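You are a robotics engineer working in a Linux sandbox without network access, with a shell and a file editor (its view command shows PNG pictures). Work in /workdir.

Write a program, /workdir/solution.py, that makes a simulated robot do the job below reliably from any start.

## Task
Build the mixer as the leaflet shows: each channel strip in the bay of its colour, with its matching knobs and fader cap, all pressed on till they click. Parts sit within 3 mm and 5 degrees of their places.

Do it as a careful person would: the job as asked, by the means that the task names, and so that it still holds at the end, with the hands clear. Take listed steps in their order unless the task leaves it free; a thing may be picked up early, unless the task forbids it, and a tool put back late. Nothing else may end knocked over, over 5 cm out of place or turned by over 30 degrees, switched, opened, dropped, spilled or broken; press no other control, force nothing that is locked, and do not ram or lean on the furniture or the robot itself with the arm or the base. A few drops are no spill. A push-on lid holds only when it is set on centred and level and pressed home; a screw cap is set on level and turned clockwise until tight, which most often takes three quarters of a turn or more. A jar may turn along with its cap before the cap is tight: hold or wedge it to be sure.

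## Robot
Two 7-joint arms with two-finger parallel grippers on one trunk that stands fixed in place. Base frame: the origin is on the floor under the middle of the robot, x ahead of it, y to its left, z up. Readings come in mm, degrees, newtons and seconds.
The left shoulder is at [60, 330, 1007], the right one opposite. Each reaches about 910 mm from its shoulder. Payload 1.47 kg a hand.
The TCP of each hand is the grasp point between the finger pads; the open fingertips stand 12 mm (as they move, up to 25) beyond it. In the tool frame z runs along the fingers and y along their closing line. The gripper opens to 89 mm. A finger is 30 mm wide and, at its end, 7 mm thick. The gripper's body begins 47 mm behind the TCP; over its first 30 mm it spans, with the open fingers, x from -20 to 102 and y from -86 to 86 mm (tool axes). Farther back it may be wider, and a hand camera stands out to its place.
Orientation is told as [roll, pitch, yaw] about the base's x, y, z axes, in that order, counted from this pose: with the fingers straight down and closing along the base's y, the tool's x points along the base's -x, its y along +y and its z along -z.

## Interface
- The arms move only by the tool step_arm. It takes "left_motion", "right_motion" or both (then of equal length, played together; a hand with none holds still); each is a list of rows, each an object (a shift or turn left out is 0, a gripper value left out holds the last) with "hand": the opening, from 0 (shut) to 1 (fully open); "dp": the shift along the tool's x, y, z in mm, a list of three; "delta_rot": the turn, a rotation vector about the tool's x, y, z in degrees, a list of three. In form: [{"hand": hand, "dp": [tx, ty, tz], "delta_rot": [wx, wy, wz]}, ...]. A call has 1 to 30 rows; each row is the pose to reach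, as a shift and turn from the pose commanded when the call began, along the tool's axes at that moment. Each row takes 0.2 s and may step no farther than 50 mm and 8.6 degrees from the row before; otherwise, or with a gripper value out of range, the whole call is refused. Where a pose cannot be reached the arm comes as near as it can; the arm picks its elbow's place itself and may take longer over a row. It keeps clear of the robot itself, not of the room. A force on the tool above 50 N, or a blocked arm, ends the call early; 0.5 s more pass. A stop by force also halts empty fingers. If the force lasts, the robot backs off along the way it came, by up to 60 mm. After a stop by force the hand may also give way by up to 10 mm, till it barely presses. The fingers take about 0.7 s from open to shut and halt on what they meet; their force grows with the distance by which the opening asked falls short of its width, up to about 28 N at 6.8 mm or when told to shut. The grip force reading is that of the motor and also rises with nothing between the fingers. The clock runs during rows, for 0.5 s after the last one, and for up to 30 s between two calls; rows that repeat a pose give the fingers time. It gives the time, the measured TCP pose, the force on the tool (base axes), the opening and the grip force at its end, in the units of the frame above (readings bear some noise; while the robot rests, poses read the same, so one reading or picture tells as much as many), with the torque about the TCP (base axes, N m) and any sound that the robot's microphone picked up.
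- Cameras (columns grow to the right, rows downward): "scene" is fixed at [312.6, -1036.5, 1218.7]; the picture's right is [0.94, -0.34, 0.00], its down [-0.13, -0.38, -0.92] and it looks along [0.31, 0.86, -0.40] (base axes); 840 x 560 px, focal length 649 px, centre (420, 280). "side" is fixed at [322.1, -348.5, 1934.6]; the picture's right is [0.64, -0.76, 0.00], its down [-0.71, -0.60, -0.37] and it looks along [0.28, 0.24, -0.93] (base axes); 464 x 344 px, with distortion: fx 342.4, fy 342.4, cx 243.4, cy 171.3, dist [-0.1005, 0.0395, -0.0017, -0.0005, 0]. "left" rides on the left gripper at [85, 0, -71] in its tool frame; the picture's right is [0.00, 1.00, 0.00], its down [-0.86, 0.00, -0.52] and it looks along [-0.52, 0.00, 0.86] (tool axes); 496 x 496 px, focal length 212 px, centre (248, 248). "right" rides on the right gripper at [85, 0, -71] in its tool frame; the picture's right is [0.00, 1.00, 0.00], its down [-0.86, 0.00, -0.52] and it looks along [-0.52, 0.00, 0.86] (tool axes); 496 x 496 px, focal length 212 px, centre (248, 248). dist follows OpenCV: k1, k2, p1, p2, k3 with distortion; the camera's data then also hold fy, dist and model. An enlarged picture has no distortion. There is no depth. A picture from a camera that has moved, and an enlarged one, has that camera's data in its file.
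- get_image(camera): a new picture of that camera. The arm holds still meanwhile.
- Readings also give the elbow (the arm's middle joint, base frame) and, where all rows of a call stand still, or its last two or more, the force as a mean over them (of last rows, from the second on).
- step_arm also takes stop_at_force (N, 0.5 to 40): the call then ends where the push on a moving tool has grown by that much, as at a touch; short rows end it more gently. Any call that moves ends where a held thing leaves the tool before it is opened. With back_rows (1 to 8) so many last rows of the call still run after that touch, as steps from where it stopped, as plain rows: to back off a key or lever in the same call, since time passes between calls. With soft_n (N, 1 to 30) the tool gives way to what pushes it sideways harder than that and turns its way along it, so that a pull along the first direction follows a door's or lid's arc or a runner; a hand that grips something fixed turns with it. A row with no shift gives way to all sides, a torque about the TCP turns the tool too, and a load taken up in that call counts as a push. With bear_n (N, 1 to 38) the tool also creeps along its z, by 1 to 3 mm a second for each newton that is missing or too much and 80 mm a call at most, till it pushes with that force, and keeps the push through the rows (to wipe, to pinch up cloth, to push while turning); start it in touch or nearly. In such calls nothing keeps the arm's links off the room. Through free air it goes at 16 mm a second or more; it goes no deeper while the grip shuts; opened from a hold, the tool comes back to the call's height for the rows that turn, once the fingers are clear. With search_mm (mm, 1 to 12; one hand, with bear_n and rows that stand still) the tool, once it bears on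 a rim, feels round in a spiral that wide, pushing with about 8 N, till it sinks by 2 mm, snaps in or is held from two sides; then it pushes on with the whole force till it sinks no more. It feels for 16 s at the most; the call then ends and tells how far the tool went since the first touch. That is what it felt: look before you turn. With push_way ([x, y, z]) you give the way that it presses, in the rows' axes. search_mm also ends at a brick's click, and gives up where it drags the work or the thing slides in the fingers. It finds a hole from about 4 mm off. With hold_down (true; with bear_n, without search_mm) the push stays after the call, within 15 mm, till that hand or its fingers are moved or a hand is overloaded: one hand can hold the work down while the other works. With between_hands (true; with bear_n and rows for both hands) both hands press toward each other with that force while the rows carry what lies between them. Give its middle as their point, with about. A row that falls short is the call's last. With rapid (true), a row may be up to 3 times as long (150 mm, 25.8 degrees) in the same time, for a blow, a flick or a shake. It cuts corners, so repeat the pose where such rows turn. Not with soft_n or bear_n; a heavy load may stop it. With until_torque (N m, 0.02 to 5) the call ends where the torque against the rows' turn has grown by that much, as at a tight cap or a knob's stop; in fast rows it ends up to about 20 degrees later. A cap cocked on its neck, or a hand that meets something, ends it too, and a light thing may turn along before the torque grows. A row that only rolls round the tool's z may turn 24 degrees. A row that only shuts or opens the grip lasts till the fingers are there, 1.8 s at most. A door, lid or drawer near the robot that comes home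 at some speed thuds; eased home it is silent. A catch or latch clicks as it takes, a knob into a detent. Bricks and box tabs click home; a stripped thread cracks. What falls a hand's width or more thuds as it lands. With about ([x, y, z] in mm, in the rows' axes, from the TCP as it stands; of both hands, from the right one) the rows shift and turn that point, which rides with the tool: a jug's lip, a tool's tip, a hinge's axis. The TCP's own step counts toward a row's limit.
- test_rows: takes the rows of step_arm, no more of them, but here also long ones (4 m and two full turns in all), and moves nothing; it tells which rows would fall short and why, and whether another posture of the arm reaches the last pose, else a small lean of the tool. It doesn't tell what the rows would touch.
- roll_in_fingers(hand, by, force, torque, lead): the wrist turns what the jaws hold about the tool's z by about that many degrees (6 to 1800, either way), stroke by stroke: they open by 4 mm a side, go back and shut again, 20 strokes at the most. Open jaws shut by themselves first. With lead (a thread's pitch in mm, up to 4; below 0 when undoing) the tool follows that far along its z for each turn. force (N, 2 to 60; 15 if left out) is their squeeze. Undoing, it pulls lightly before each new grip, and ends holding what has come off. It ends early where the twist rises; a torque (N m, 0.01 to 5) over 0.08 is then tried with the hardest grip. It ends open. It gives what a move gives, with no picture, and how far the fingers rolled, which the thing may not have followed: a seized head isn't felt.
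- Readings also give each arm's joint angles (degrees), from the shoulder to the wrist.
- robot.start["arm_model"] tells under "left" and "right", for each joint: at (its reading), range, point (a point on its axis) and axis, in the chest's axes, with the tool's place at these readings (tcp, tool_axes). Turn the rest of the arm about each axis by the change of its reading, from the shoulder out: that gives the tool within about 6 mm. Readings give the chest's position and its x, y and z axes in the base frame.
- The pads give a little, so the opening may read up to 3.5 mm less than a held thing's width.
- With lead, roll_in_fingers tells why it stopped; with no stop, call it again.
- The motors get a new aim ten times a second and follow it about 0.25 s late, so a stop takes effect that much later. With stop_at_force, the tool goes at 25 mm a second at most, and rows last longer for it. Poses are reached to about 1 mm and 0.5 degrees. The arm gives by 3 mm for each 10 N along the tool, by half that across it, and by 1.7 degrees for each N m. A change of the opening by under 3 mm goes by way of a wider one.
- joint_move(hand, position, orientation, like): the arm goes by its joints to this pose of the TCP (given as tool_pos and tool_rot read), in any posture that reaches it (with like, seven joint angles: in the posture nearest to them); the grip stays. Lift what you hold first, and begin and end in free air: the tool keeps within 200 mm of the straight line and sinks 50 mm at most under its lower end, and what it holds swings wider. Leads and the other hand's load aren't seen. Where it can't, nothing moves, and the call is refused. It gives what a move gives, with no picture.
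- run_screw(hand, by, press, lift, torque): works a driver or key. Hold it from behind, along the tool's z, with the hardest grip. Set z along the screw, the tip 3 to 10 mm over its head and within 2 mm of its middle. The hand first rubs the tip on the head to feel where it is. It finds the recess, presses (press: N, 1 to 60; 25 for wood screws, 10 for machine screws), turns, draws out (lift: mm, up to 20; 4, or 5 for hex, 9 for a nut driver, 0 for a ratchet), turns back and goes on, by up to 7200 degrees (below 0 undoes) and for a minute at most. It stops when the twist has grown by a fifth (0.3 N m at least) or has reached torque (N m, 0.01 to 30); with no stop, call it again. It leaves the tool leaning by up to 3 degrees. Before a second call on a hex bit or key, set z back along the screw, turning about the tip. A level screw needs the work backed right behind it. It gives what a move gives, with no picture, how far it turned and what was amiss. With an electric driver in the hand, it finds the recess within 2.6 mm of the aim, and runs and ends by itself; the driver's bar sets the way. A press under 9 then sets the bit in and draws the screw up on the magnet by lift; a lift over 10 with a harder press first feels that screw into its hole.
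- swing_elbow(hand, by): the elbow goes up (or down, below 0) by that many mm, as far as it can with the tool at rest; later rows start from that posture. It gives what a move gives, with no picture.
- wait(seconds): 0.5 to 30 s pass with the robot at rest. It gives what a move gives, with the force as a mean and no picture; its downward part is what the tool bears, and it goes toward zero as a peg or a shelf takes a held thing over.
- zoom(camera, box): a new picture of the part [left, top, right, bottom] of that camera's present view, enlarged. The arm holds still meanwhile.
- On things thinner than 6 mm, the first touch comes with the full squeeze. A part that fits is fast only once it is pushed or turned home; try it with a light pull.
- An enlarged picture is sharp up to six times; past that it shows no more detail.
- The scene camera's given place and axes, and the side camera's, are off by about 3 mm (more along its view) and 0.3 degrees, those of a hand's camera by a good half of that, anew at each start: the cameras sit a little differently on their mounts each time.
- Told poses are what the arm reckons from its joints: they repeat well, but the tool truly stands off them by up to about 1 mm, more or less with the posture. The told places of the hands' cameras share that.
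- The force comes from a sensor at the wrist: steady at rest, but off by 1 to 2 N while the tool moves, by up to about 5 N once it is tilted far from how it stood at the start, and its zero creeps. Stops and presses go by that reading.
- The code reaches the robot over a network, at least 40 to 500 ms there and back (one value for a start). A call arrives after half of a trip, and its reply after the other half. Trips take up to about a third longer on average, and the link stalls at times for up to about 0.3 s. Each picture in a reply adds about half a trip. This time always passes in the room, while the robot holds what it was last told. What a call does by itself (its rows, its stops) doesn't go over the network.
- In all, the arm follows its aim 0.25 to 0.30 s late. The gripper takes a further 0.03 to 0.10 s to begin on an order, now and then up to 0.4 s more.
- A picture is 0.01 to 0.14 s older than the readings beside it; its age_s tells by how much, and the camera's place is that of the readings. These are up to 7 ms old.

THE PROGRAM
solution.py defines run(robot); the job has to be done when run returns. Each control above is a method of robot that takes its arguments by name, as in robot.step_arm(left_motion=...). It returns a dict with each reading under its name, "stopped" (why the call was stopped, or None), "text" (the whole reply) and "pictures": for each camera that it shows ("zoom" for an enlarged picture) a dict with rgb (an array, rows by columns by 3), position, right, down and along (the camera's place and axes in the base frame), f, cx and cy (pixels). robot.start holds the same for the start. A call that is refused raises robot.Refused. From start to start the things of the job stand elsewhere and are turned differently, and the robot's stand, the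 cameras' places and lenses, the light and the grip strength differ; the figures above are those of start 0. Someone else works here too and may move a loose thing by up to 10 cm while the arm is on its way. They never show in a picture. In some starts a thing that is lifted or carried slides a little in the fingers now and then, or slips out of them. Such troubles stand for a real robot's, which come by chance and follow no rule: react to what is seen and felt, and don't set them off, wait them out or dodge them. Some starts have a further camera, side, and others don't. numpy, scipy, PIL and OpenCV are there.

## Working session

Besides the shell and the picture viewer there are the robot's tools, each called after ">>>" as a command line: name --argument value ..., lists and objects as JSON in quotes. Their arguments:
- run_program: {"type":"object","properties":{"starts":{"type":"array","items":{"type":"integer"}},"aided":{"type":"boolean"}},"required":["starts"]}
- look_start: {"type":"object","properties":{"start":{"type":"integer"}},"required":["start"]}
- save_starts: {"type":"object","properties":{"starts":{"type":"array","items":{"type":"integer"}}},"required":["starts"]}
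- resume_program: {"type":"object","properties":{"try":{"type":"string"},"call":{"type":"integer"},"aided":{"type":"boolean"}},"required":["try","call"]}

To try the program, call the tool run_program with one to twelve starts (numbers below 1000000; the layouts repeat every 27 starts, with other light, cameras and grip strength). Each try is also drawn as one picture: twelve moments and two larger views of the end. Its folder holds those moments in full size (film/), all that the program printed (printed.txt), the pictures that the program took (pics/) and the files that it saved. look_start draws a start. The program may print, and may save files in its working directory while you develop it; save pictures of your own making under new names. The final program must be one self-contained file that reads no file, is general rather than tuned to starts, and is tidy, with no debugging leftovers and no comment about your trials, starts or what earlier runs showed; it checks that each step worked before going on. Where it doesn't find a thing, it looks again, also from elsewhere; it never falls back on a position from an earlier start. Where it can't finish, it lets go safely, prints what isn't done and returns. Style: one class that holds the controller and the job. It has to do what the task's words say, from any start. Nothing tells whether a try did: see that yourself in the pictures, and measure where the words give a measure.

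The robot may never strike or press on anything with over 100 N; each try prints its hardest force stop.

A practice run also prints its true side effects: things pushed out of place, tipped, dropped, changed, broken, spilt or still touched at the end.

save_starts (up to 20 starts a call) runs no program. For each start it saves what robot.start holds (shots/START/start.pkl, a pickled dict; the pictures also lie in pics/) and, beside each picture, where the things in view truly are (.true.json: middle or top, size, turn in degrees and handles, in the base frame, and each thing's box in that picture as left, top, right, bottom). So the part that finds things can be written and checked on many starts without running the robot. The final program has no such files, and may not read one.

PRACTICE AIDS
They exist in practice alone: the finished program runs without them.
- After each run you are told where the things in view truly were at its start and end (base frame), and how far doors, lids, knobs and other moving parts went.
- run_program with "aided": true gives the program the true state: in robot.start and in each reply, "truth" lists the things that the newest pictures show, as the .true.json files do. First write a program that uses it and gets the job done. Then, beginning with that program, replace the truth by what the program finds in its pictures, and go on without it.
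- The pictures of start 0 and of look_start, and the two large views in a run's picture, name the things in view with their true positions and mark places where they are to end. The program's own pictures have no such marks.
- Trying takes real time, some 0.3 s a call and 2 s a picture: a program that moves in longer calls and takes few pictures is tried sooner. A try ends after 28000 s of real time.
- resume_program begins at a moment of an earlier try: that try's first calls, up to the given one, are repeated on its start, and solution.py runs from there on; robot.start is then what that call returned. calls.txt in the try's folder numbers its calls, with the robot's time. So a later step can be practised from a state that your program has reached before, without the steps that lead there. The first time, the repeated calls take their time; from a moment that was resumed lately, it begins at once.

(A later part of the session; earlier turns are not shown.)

```bash
cd /workdir && wc -l src/*.py && cat my/build.sh && cat src/00_head.py src/10_geometry.py
```

```text
   56 src/00_head.py
  169 src/10_geometry.py
  151 src/20_views.py
  181 src/30_fit.py
  159 src/40_find.py
  156 src/50_plan.py
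  467 src/80_builder.py
 1339 total
#!/bin/sh
cd /workdir; cat src/*.py > solution.py
[ "$1" = dev ] && cat my/debug.py >> solution.py
python -c "import solution" && rm -rf __pycache__; wc -l solution.py
"""Builds the modular mixer: strips into their bays, then rear knobs, front knobs and fader caps.

Lengths are in mm and angles in degrees. Poses are 4 x 4 matrices along the base's axes, with z
counted from the desk's top. A part's x points to the mixer's rear when it is in its seat.
"""
import functools
import itertools
from types import SimpleNamespace as Record

import cv2
import numpy as np
from scipy.optimize import least_squares, linear_sum_assignment
from scipy.spatial.transform import Rotation

# The robot.
SIDES = {'left': 1, 'right': -1}
FULL_OPENING = 88.8
WRIST_BACK, WRIST_ASIDE, WRIST_REACH = 247.0, 76.0, 638.0
POSTURE_WEIGHTS = np.array([0, 0, 1 / 60, 0, 1 / 130, 0, 1 / 150])
TOOL_DOWN = np.diag([-1.0, 1.0, -1.0])
LOOK_TILT = 31.0

# The desk: its rough height, the grid of its maps, and camera places, headings and tilts that cover it.
DESK, TRAY = 760.0, 8.0
CELL, MAP_CORNER, MAP_SHAPE = 2.0, np.array([350.0, -850.0]), (400, 850)
SURVEY = {'right': [((640, -560, 300), 0, 31), ((800, -450, 300), -10, 31), ((560, -440, 300), 40, 50),
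                    ((640, -330, 300), 0, 31), ((660, -280, 320), -40, 15), ((780, -240, 300), 10, 31),
                    ((640, -90, 300), 20, 31)],
          'left': [((640, 480, 320), 0, 31), ((560, 380, 300), -40, 50), ((660, 250, 320), 0, 31),
                   ((680, 250, 320), 40, 15), ((700, 20, 320), -20, 31)]}

# The kit. Colours are given by their range of hue and least saturation, solids by the corners of boxes.
HUES = {'red': (-12, 10, 0.42), 'yellow': (33, 62, 0.42), 'green': (95, 155, 0.2), 'blue': (208, 235, 0.3)}
COLOURS = (*HUES, 'white')
DECK, BAYS = 40.5, (84, 42, 0, -42, -84)
SOLIDS = {kind: np.array(boxes, float) for kind, boxes in {
    'knob': [((-8, -4, -8.5), (8, 4, 8.5)), ((-4, -8, -8.5), (4, 8, 8.5))],
    'cap': [((-12, -7, -6.5), (12, 7, 6.5))],
    'strip': [((-80, -20.6, 17), (80, 20.6, 20)), ((-72.5, -17, -17), (57.3, 17, 17)),
              ((55, -3, 20), (61, 3, 33)), ((18, -3, 20), (24, 3, 33)), ((-44, -1.5, 20), (-35.5, 1.5, 32))],
    'frame': [((-85, -120, -DECK), (120, 120, 2)), ((90, -108, 0), (120, 108, 20))]}.items()}
BODIES = {'knob': ((0, 0, 0), (8, 8, 8.5)), 'cap': ((0, 0, 0), (12, 7, 6.5)),
          'strip': ((-7, 0, 1.5), (80, 20.6, 18.5))}

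# The leaflet's steps: name and kind of the parts, their colours, and their x and z in the frame.
LEAFLET = [('strip', 'strip', ('green', 'yellow', 'red'), 7.5, -17.0),
           ('strip', 'strip', ('white', 'blue'), 7.5, -17.0),
           ('rear knob', 'knob', COLOURS, 65.5, 14.0),
           ('front knob', 'knob', COLOURS, 28.5, 14.0),
           ('fader cap', 'cap', COLOURS, -32.2, 12.0)]

# Planning: the height from which a strip is let into its bay, and costs.
STRIP_DROP = 16.0
REGRIP, BARRED = 5.0, 30.0


# ---------------------------------------------------------------- geometry

def turn(vector):
    """Rotation matrix of a rotation vector in degrees."""
    return Rotation.from_rotvec(vector, degrees=True).as_matrix()


def turn_of(matrix):
    """Rotation vector, in degrees, of a rotation matrix."""
    return Rotation.from_matrix(matrix).as_rotvec(degrees=True)


def yawed(angle):
    return turn([0, 0, angle])


def pose(place=(0, 0, 0), axes=np.eye(3)):
    result = np.eye(4)
    result[:3, :3], result[:3, 3] = axes, place
    return result


def shifted(frame, by):
    return pose(frame[:3, 3] + by, frame[:3, :3])


def raised(frame, by):
    return shifted(frame, [0, 0, by])


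def apply(frame, points):
    return np.asarray(points, float) @ frame[:3, :3].T + frame[:3, 3]


def apply_each(frames, points):
    return points @ frames[:, :3, :3].transpose(0, 2, 1) + frames[:, None, :3, 3]


def unit(vector):
    return vector / np.linalg.norm(vector, axis=-1, keepdims=True)


def wrap(angle):
    return (angle + 180) % 360 - 180


def bearing(vector):
    """Direction of a vector seen from above, in degrees."""
    return np.degrees(np.arctan2(*np.asarray(vector).T[1::-1]))


def apart(a, b):
    """Distance and angle between two poses."""
    return np.linalg.norm(a[:3, 3] - b[:3, 3]), np.linalg.norm(turn_of(a[:3, :3].T @ b[:3, :3]))


def midway(a, b):
    return pose((a[:3, 3] + b[:3, 3]) / 2, a[:3, :3] @ turn(turn_of(a[:3, :3].T @ b[:3, :3]) / 2))


def aim(heading, tilt):
    """Tool axes with the camera toward heading and the fingers swung that way by tilt."""
    return yawed(heading) @ turn([0, -tilt, 0]) @ np.diag([1.0, -1.0, -1.0])


def heading_of(tool):
    return wrap(bearing(tool[..., :3, 1]) + 90)


def box_corners(low, high):
    return np.array(list(itertools.product(*zip(low, high))), float)


def box_points(low, high, pitch):
    """A grid of points on the faces of a box."""
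    axes = [np.linspace(a, b, int(np.ceil((b - a) / pitch)) + 1) for a, b in zip(low, high)]
    grid = np.stack(np.meshgrid(*axes), -1).reshape(-1, 3)
    return grid[np.any((grid == low) | (grid == high), 1)]


# ---------------------------------------------------------------- arm

def arm_chain(model, joints):
    """Tool poses, joint points and joint axes for an array of joint readings."""
    frames = np.tile(np.eye(4), (len(joints), 1, 1))
    points, axes = [], []
    for point, axis, change in zip(model.points, model.axes, (joints - model.joints).T):
        points.append(frames[:, :3, :3] @ point + frames[:, :3, 3])
        axes.append(frames[:, :3, :3] @ axis)
        step = np.tile(np.eye(4), (len(joints), 1, 1))
        step[:, :3, :3] = turn(np.outer(change, axis))
        step[:, :3, 3] = point - step[:, :3, :3] @ point
        frames = frames @ step
    return frames @ model.tool, np.stack(points, 1), np.stack(axes, 1)


def strain(joints):
    """How far postures are from the easy one: elbow up, wrist in mid range."""
    return np.sum((joints * POSTURE_WEIGHTS) ** 2, axis=-1)


def postures(model, goal):
    """Joint readings that put the tool at goal, the least strained first."""
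    out = bearing(goal[:3, 3] - model.points[0]) * model.axes[0][2]
    joints = np.array([[out, 25, 0, 100, forearm, 40, wrist]
                       for forearm in (-100, 0, 100) for wrist in (-120, 0, 120)], float)
    for step in range(45):
        tools, points, axes = arm_chain(model, joints)
        twist = np.radians(turn_of(goal[:3, :3] @ tools[:, :3, :3].transpose(0, 2, 1)))
        error = np.hstack([goal[:3, 3] - tools[:, :3, 3], 200 * twist])
        levers = np.cross(axes, tools[:, None, :3, 3] - points)
        jacobian = np.radians(np.concatenate([levers, 200 * axes], 2)).transpose(0, 2, 1)
        ease = -joints * (POSTURE_WEIGHTS / POSTURE_WEIGHTS.max()) ** 2 * (0.6 if step < 35 else 0)
        wanted = error[..., None] - jacobian @ ease[..., None]
        back = jacobian.transpose(0, 2, 1)
        change = ease + (back @ np.linalg.solve(jacobian @ back + 0.02 * np.eye(6), wanted))[..., 0]
        change /= np.maximum(1, np.abs(change).max(1, keepdims=True) / 20)
        joints = np.clip(joints + change, model.limits[:, 0] + 10, model.limits[:, 1] - 10)
    found = joints[np.linalg.norm(error, axis=1) < 1]
    return found[np.argsort(strain(found))]


def glide(model, start, goal, step, turn_step=8.0):
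    """Poses on the straight way from start to goal, turning on the side away from the wrist's stop."""
    headings = []
    for tool in (start, goal):
        outward = bearing(tool[:3, 3] - model.points[0])
        headings.append(outward + wrap(heading_of(tool) - outward))
    swing = headings[1] - headings[0]
    if apart(start, goal)[1] < 20:
        swing = wrap(swing)
    rest = turn_of(yawed(-swing) @ goal[:3, :3] @ start[:3, :3].T)
    way = goal[:3, 3] - start[:3, 3]
    count = int(np.ceil(max(np.linalg.norm(way) / step,
                            (abs(swing) + np.linalg.norm(rest)) / turn_step, 0.5)))
    return [pose(start[:3, 3] + way * t, yawed(swing * t) @ turn(rest * t) @ start[:3, :3])
            for t in np.arange(1, count + 1) / count]


# ---------------------------------------------------------------- gripper

def fingertip(opening):
    """How far the fingertips stand beyond the TCP."""
    return np.interp(opening, [0, 14, 41, 65, FULL_OPENING], [24.8, 25, 23.5, 19.5, 12.5])


def gripper_boxes(opening):
    """Pads, fingers, links, body and camera as (low, high) corners in the tool frame."""
    half, tip = opening / 2, fingertip(opening)
    side = [((-16, half, tip - 40), (16, half + 6.5, tip)),
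            ((-9, half + 6, tip - 40), (9, half + 12, tip - 11)),
            ((-14, half + 2, -50), (14, half + 17, tip - 40)),
            ((-7, half + 10, -60), (7, half + 33, tip - 50)),
            ((-7, half + 25, -80), (7, half + 44, -40))]
    mirrored = [((a[0], -b[1], a[2]), (b[0], -a[1], b[2])) for a, b in side]
    return side + mirrored + [((-24, -50, -90), (24, 50, -47)), ((-48, -20, -112), (-24, 20, -76)),
                              ((-45, -50, -260), (45, 50, -110)), ((70, -20, -95), (103, 20, -58))]


@functools.cache
def gripper_points(opening):
    """Points spread over the gripper, closely on the fingers, in the tool frame."""
    return np.vstack([box_points(low, high, 5 if high[2] > -10 else 14 if low[2] > -200 else 40)
                      for low, high in gripper_boxes(opening)])


@functools.cache
def solid_points(kind, pitch):
    return np.vstack([box_points(low, high, pitch) for low, high in SOLIDS[kind]])
```

```bash
cd /workdir && cat src/80_builder.py
```

```text
# ---------------------------------------------------------------- the robot's program

class MixerBuilder:
    """Moves the arms, finds the frame and the parts, and builds the mixer part by part.

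    A step that does not work raises RuntimeError; the part is then looked at anew and tried again."""

    def __init__(self, robot):
        self.robot = robot
        self.readings = dict(robot.start)
        self.arms = [self.read_arm(hand) for hand in SIDES]
        self.random = np.random.default_rng(0)
        self.clutter = np.full(MAP_SHAPE, 75, np.float32)
        self.frame, self.area = None, None
        self.seats, self.loose = [], []
        self.clicked = False

    # ------------------------------------------------------------ controller

    def call(self, control, **arguments):
        reply = getattr(self.robot, control)(**arguments)
        self.readings.update(reply)
        self.clicked |= 'snap' in reply['text']
        return reply

    def read_arm(self, hand):
        """The model of an arm and of its camera, and its state."""
        start = self.robot.start
        told, picture = start['arm_model'][hand], start['pictures'][hand]
        chest = raised(pose(start['chest position'], np.array(start['chest axes']).T), -DESK)
        arm = Record(hand=hand, side=SIDES[hand], joints=np.array(told['at']), limits=np.array(told['range']),
                     points=apply(chest, told['point']), axes=unit(np.array(told['axis'])) @ chest[:3, :3].T,
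                     f=picture['f'], size=len(picture['rgb']), correction=pose(), desk=DESK,
                     parked=False, plan=None, held=None)
        arm.tool = arm.commanded = self.measured(arm)
        arm.mount = np.linalg.inv(arm.tool) @ raised(lens_of(picture), -DESK)
        return arm

    def measured(self, arm):
        axes = Rotation.from_euler('xyz', self.readings[arm.hand + '_tool_rot'], degrees=True).as_matrix()
        return raised(pose(self.readings[arm.hand + '_tool_pos'], axes @ TOOL_DOWN), -arm.desk)

    def opening(self, arm):
        return self.readings[arm.hand + '_gripper_width']

    def set_opening(self, arm, opening):
        self.call('step_arm', **{arm.hand + '_motion': [{'hand': opening / FULL_OPENING}] * 2})

    def check_hold(self, arm):
        if arm.held is not None and abs(self.opening(arm) + 1 - arm.plan.grip.width) > 3.5:
            raise RuntimeError('the part is not in the fingers as it should be')

    def move(self, arm, goal, step=40, **options):
        """Moves the tool straight to goal; returns whether it went all the way. Without options it has to."""
        path = np.linalg.inv(arm.commanded) @ (glide(arm, arm.commanded, goal, step) + [goal] * 2)
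        rows = [{'dp': row[:3, 3].tolist(), 'delta_rot': turn_of(row[:3, :3]).tolist()} for row in path]
        stopped = self.call('step_arm', **{arm.hand + '_motion': rows}, **options)['stopped']
        now = self.measured(arm)
        there = apart(now, goal)[0] < 4
        if stopped or not (there or options):
            arm.commanded = now
        else:
            arm.commanded = midway(now, goal) if there else goal
        self.check_hold(arm)
        if not options and (stopped or apart(now, goal)[0] > 15):
            raise RuntimeError(f'the {arm.hand} arm did not get there')
        return not stopped

    def lower(self, arm, goal, force, step=10):
        """Moves until the goal or a touch; returns how far the tool is left from the goal."""
        self.move(arm, goal, step, stop_at_force=force)
        return apart(self.measured(arm), goal)[0]

    def rise(self, arm, by):
        self.move(arm, raised(self.measured(arm), by), 12)

    def lift(self, arm, way):
        """Lifts the held part with a light pull; returns whether it came along freely."""
        return self.move(arm, shifted(self.measured(arm), way), 8, stop_at_force=5)

    def layers(self, but=None):
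        """The map of all that a hand may run into, but for one part."""
        seated = [Record(kind=seat.kind, pose=self.frame.pose @ seat.offset) for seat in self.seats if seat.done]
        things = [self.frame, *seated, *self.loose] if self.frame else []
        return widened(stamped(self.clutter, [thing for thing in things if thing is not but]))

    def travel(self, arm, goal):
        """Takes the tool up, over everything in the way, and down to goal."""
        for other in self.arms:
            if other is not arm and not other.parked:
                self.park(other)
        self.fly(arm, goal)

    def park(self, arm):
        self.fly(arm, self.looking(arm, (520, 450 * arm.side, 370), 0))
        arm.parked = True

    def fly(self, arm, goal):
        arm.parked = False
        points, layers = gripper_points(round(self.opening(arm))), self.layers(arm.plan and arm.plan.part)
        if arm.held is not None:
            points = np.vstack([points, apply(arm.held, solid_points(arm.plan.part.kind, 5))])

        def gaps(tools):
            return clearance(layers, tools, points)[:, -1]

        way = np.array([arm.commanded, *glide(arm, arm.commanded, goal, 20)])
        height = np.max(way[:, 2, 3] - gaps(way)) + 18
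        if height > arm.commanded[2, 3] + 3:
            self.move(arm, raised(arm.commanded, height - arm.commanded[2, 3]), 25)
        descent = max(0, height - goal[2, 3])
        self.swing(arm, raised(goal, descent), gaps)
        if not descent:
            self.move(arm, goal)
        elif self.lower(arm, goal, 8) > 5:
            raise RuntimeError('something is in the way')

    def swing(self, arm, goal, gaps, splits=3):
        """Goes to goal by the joints, in an easy posture; in halves where that way is not clear."""
        now = np.array(self.readings[arm.hand + '_joint angles'])
        straight = np.linspace(arm.commanded[:3, 3], goal[:3, 3], 30)
        for joints in postures(arm, goal)[:3]:
            tools = arm_chain(arm, np.linspace(now, joints, 30))[0]
            if gaps(tools).min() > 6 and np.linalg.norm(tools[:, :3, 3] - straight, axis=1).max() < 120:
                angles = Rotation.from_matrix(goal[:3, :3] @ TOOL_DOWN).as_euler('xyz', degrees=True)
                try:
                    reply = self.call('joint_move', hand=arm.hand, position=raised(goal, arm.desk)[:3, 3].tolist(),
                                      orientation=angles.tolist(), like=joints.tolist())
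                except self.robot.Refused:
                    break
                arm.commanded = self.measured(arm) if reply['stopped'] else goal
                self.check_hold(arm)
                if reply['stopped']:
                    raise RuntimeError(f"the {arm.hand} arm did not get there ({reply['stopped']})")
                return
        way = glide(arm, arm.commanded, goal, 20)
        if splits and len(way) > 3:
            for stage in (way[len(way) // 2 - 1], goal):
                self.swing(arm, stage, gaps, splits - 1)
        else:
            self.move(arm, goal)

    # ------------------------------------------------------------ looking

    @staticmethod
    def looking(arm, place, heading, tilt=LOOK_TILT):
        """The tool pose that puts the camera at a place."""
        axes = aim(heading, tilt)
        return pose(np.asarray(place) - axes @ arm.mount[:3, 3], axes)

    def look(self, arm, target=None, half=0):
        """A view from the hand's camera: whole, or enlarged to what lies within half of a target."""
        tool = self.measured(arm)
        if target is None:
            picture = self.call('get_image', camera=arm.hand)['pictures'][arm.hand]
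        else:
            local = apply(np.linalg.inv(tool @ arm.mount), target)
            radius = int(np.clip(arm.f * half / local[2], arm.size / 12 + 1, arm.size / 2))
            middle = np.clip(arm.size / 2 + arm.f * local[:2] / local[2], radius, arm.size - radius).astype(int)
            box = np.append(middle - radius, middle + radius).tolist()
            picture = self.call('zoom', camera=arm.hand, box=box)['pictures']['zoom']
        view = Record(rgb=picture['rgb'], f=picture['f'], centre=np.array([picture['cx'], picture['cy']]) - 0.5,
                      tool=tool, lens=raised(lens_of(picture) @ arm.correction, -arm.desk), opening=self.opening(arm))
        view.free = unblocked(view)
        return view

    def sweep(self, arm, scatter=0):
        """Views of the arm's side of the desk, from places that are off the usual ones by up to scatter."""
        views = []
        for place, heading, tilt in SURVEY[arm.hand]:
            place = place + self.random.uniform(-scatter, scatter, 3) * [1, 1, 0]
            self.travel(arm, self.looking(arm, place, heading, tilt))
            views.append(self.look(arm))
        return views

    def survey(self):
        """Views of the whole desk, which also calibrate the cameras and give the desk's height."""
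        views = []
        for arm in self.arms[::-1]:
            own = self.sweep(arm)
            arm.correction, points = calibrate(own)
            level = commonest(points[(np.abs(points[:, 1]) < 450) & (np.abs(points[:, 2]) < 40), 2], 2)
            arm.desk, arm.commanded = arm.desk + level, raised(arm.commanded, -level)
            for view in own:
                view.tool, view.lens = raised(view.tool, -level), raised(view.lens @ arm.correction, -level)
            views += own
        return views

    def empty_bays(self):
        return [not any(seat.done and seat.offset[1, 3] == side for seat in self.seats) for side in BAYS]

    def locate_frame(self, views, arms):
        """Finds the frame in the views, or else in new ones; returns the views."""
        for arm in [*arms * 2, None]:
            found = find_frame(views, self.empty_bays())
            if found:
                self.frame = Record(kind='frame', pose=found.pose)
                return views
            if arm:
                views = views + self.sweep(arm, 50)
        raise RuntimeError('the frame is not to be seen')

    def inspect(self, colour, near, strip):
        """The part of a colour that two close views show near a pose, or None."""
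        place = near[:3, 3]
        arm = self.arms[int(place[1] < (-120 if strip else 120))]
        out = bearing(place - arm.points[0])
        views = []
        for aside in (-100 * arm.side, 100 * arm.side):
            eye = place + yawed(out) @ (-70, aside, 265 if strip else 225)
            self.travel(arm, self.looking(arm, eye, out))
            views.append(self.look(arm, place, 110 if strip else 45))
        found = (measure_strip if strip else measure_small)(views, colour, near)
        if found.quality > (0.52 if strip else 0.58):
            return Record(kind=found.kind, colour=colour, pose=found.pose, failed=[])
        return None

    def missing(self, colour, kinds):
        """How many parts of a colour and of the kinds are still to be found."""
        wanted = [seat for seat in self.seats if not seat.done]
        return np.subtract(*(sum(thing.colour == colour and thing.kind in kinds for thing in things)
                             for things in (wanted, self.loose)))

    def gather(self, views):
        """Looks closely at the patches in the views that may be parts not yet known, the clearest first."""
        for strip, colour in itertools.product((True, False), COLOURS):
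            sizes = (38, (25, 65), (115, 190)) if strip else (14, (7, 26), (9, 36))
            known = [without_parts(view, [part for part in self.loose if part.colour == colour]) for view in views]
            patches = [patch for patch in sorted(blobs(known, colour, *sizes), key=lambda patch: -patch.clarity)
                       if -280 < patch.place[0] - self.frame.pose[0, 3] < 170 and abs(patch.place[1]) < 720
                       and not covers(self.frame, patch.place)]
            for patch in patches[:6]:
                if self.missing(colour, ['strip'] if strip else ['knob', 'cap']) > 0:
                    part = self.inspect(colour, pose(patch.place - [0, 0, 14 * strip], yawed(patch.yaw)), strip)
                    if part and not any(covers(other, part.pose[:3, 3]) for other in self.loose):
                        self.loose.append(part)

    def review(self, part):
        """Measures a loose part anew where it is thought to be; forgets it if it is not there."""
        seen = self.inspect(part.colour, part.pose, part.kind == 'strip')
        self.loose = [other for other in self.loose if other is not part]
        if seen and not any(covers(other, seen.pose[:3, 3]) for other in self.loose):
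            seen.failed = part.failed if apart(seen.pose, part.pose)[0] < 10 else []
            self.loose.append(seen)

    def search(self, seat):
        """The loose parts that belong in a seat; where none is known, the desk is searched again."""
        for arm in [*self.arms[::1 if seat.kind == 'strip' else -1] * 2, None]:
            parts = [part for part in self.loose if (part.kind, part.colour) == (seat.kind, seat.colour)]
            if parts or not arm:
                return parts
            self.gather(self.sweep(arm, 50))

    def take_stock(self):
        """Finds the frame, its seats, the parts, and what else stands on the desk."""
        views = self.locate_frame(self.survey(), self.arms)
        sides = dict(zip(read_labels(views, self.frame.pose), BAYS))
        self.seats = [Record(name=f'{colour} {name}', step=step, kind=kind, colour=colour,
                             offset=pose((x, sides[colour], z)), done=False)
                      for step, (name, kind, colours, x, z) in enumerate(LEAFLET) for colour in colours]
        walls = keep_out(self.frame.pose)
        self.clutter = np.maximum(self.clutter, walls)
        self.gather(views)
        places = np.array([thing.pose[:2, 3] for thing in (self.frame, *self.loose)])
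        self.area = places.min(0) + [10, 0], np.array([self.frame.pose[0, 3], places[:, 1].max()])
        self.clutter = np.maximum(map_clutter(views, [self.frame, *self.loose], self.area[0][0] - 25), walls)

    # ------------------------------------------------------------ handling

    def spots(self, part):
        return free_spots(self.layers(part)[..., 1], part.kind, self.area, self.random)

    def choose(self, seat):
        """The cheapest move toward filling a seat, or None."""
        seated = self.frame.pose @ seat.offset
        seats = turned_all_round(seated, 180 if seat.kind == 'cap' else 360)
        plans = [plan_move(part, np.array(seats), self.arms, self.layers(part), self.spots(part))
                 for part in self.search(seat)]
        return min(filter(None, plans), key=lambda plan: plan.cost, default=None)

    def pick_up(self, plan):
        """Hovers over the part, measures it once more, and takes it."""
        arm, part, grip = plan.arm, plan.part, plan.grip
        self.set_opening(arm, grip.opening)
        self.travel(arm, raised(part.pose @ grip.tool, 35))
        view = self.look(arm, part.pose[:3, 3], 110 if part.kind == 'strip' else 30)
        guesses = [shifted(part.pose, (x, y, 0)) for x, y in itertools.product((-3, 0, 3), repeat=2)]
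        found = fit(MODELS[part.kind], [view], guesses, [4, 4, 0.7, 1, 1, 1.5], 4, part.colour)
        if found.quality < 0.5:
            raise RuntimeError('the part is no longer where it was')
        part.pose = found.pose
        tool, up = part.pose @ grip.tool, part.pose[:3, :3] @ plan.rest[:, 2]
        part.failed.append(tool)
        self.move(arm, shifted(tool, 24 * up))
        if self.lower(arm, tool, 5, 6) > 4:
            raise RuntimeError('the fingers met something')
        self.set_opening(arm, 0)
        arm.plan, arm.held = plan, np.linalg.inv(self.measured(arm)) @ part.pose
        arm.held[1, 3] = np.linalg.inv(grip.tool)[1, 3]
        if not self.lift(arm, 20 * up):
            self.let_go(arm)
            raise RuntimeError('the part is stuck')
        part.failed.pop()

    def let_go(self, arm):
        """Opens the fingers as far as they were before the grip, and takes them up."""
        opening, arm.plan, arm.held = arm.plan.grip.opening, None, None
        self.set_opening(arm, opening)
        self.rise(arm, 25)

    def put_down(self, arm, spot):
        """Sets the held part down at a spot."""
        part, grip = arm.plan.part, arm.plan.grip
        (released,), (landed,) = set_down(part.kind, arm.plan.rest, grip, spot[None])
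        tool = released @ np.linalg.inv(arm.held)
        self.travel(arm, raised(tool, 12))
        if self.lower(arm, raised(tool, -3), 4, 3) > 11:
            raise RuntimeError('the spot is not free')
        part.pose = landed
        self.let_go(arm)

    def sight(self, arm, seat, offset):
        """Measures the held part and the frame in one view from over the seat; returns the tool's pose in it."""
        part, strip = arm.plan.part, seat.kind == 'strip'
        hover = shifted(offset, (0, 0, 58) if strip else (0, 42 * arm.side, 28))
        for again in (False, True):
            self.travel(arm, self.frame.pose @ hover @ np.linalg.inv(arm.held))
            view = self.look(arm, apply(self.frame.pose, hover[:3, 3] * [1, 1, 0] + [10, 0, 0]), 170 if strip else 85)
            held = measure_held(view, part, view.tool @ arm.held)
            if held.quality < 0.45:
                raise RuntimeError('the part is not seen in the fingers')
            arm.held = np.linalg.inv(view.tool) @ held.pose
            blockers = [(held.pose, SOLIDS[part.kind])]
            guesses = [shifted(self.frame.pose, (x, y, 0)) for x, y in itertools.product((-3, 0, 3), repeat=2)]
            frame = fit(frame_model(self.empty_bays()), [view], guesses, [4, 4, 2, 0.2, 0.2, 1], 3, blockers=blockers)
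            if frame.quality > 0.4:
                self.frame.pose = frame.pose
                seated = frame.pose @ offset
                tool = seated @ np.linalg.inv(arm.held)
                costs = grip_costs([arm], self.layers(part), [Record(tool=pose(), opening=arm.plan.grip.opening)],
                                   raised(tool, STRIP_DROP * strip)[None])
                if costs.min() > BARRED:
                    raise RuntimeError('the part has shifted too far in the fingers')
                self.move(arm, raised(tool, hover[2, 3] - offset[2, 3]), 20)
                return tool
            if not again:
                self.locate_frame([], [arm])
        raise RuntimeError('the frame is not seen under the hand')

    def press(self, arm, home, force):
        """Presses down toward a tool pose; returns how far above it the tool is left."""
        self.move(arm, raised(home, -force), 2, stop_at_force=force)
        return self.measured(arm)[2, 3] - home[2, 3]

    def drop_in(self, arm, tool):
        """Lets a strip into its bay and presses it home with the fingertips; returns whether it went in."""
        self.move(arm, raised(tool, 40))
        if self.lower(arm, raised(tool, STRIP_DROP), 8, 5) > 4:
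            self.lift(arm, (0, 0, 25))
            return False
        seated = arm.plan.part.pose = tool @ arm.held
        self.let_go(arm)
        self.set_opening(arm, 18)
        tips = apply(tool, [(-16, 0, fingertip(18)), (16, 0, fingertip(18))])
        home = raised(tool, apply(seated, (0, 0, 20))[2] - tips[:, 2].min())
        heights = []
        for along, force in ((0, 8), (40, 15), (-35, 15)):
            if not self.clicked:
                over = shifted(home, along * seated[:3, 0])
                self.lower(arm, raised(over, 18), 8)
                heights.append(self.press(arm, over, force))
                self.rise(arm, 25)
        if not self.clicked and max(heights) > 3:
            raise RuntimeError('the strip does not go home')
        return True

    def press_on(self, arm, tool):
        """Presses a knob or cap onto its shaft, feeling for it if need be; returns whether it is fast."""
        self.move(arm, raised(tool, 15), 8)
        self.move(arm, raised(tool, 14))
        if self.press(arm, tool, 7) > 6 and not self.clicked:
            self.move(arm, arm.commanded, bear_n=10, search_mm=3, push_way=(-arm.commanded[2, :3]).tolist())
        elif not self.clicked:
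            self.press(arm, tool, 18)
        if not self.clicked and self.lift(arm, (0, 0, 25)):
            return False
        self.let_go(arm)
        return True

    def mount(self, arm, seat):
        """Puts the held part in its seat."""
        part, offset = arm.plan.part, np.linalg.inv(self.frame.pose) @ arm.plan.goal
        offset[:3, 3] = seat.offset[:3, 3]
        for _ in range(3):
            tool, self.clicked = self.sight(arm, seat, offset), False
            if (self.drop_in if seat.kind == 'strip' else self.press_on)(arm, tool):
                self.loose, seat.done = [other for other in self.loose if other is not part], True
                return
        raise RuntimeError('the part does not go into its seat')

    def recover(self, arm):
        """After a step that failed: sets down what the hand still holds, and takes the hand clear."""
        for _ in range(3):
            try:
                if arm.held is None:
                    self.rise(arm, 25)
                elif self.opening(arm) < 4:
                    arm.plan.part.pose[:2, 3] = (self.measured(arm) @ arm.held)[:2, 3]
                    self.let_go(arm)
                else:
                    plan = arm.plan
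                    plan.grip.width = self.opening(arm) + 1
                    plan.grip.opening = min(round(plan.grip.width) + 12, FULL_OPENING)
                    spots = self.spots(plan.part)
                    costs = grip_costs([arm], self.layers(plan.part), [plan.grip],
                                       set_down(plan.part.kind, plan.rest, plan.grip, spots)[0])[0, 0]
                    costs += np.linalg.norm(spots[:, :3, 3] - arm.commanded[:3, 3], axis=1) / 100
                    self.put_down(arm, spots[costs.argmin()])
                return
            except (RuntimeError, self.robot.Refused) as trouble:
                print(f'  while getting clear: {trouble}')

    def install(self, seat):
        """Takes a part to a seat, by way of other grips where need be."""
        for _ in range(8):
            plan = self.choose(seat)
            if plan is None:
                return
            try:
                self.pick_up(plan)
                if plan.into_seat:
                    return self.mount(plan.arm, seat)
                self.put_down(plan.arm, plan.goal)
            except (RuntimeError, self.robot.Refused) as trouble:
                print(f'{seat.name}: {trouble}')
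                self.recover(plan.arm)
            self.review(plan.part)

    # ------------------------------------------------------------ the job

    def build(self):
        """Goes through the leaflet's steps; within a step, what did not work gets a second turn."""
        self.take_stock()
        for step in range(len(LEAFLET)):
            for seat in [seat for seat in self.seats if seat.step == step] * 2:
                has_strip = not self.empty_bays()[BAYS.index(seat.offset[1, 3])]
                if not seat.done and (seat.kind == 'strip' or has_strip):
                    self.install(seat)

    def run(self):
        try:
            self.build()
        except (RuntimeError, self.robot.Refused) as trouble:
            print(f'Giving up: {trouble}')
        for arm in self.arms:
            try:
                self.park(arm)
            except (RuntimeError, self.robot.Refused):
                self.recover(arm)
        left = [seat.name for seat in self.seats if not seat.done]
        print('Not done: ' + (', '.join(left) or 'the whole mixer') if left or not self.seats else 'The mixer is built.')


def run(robot):
    MixerBuilder(robot).run()
```

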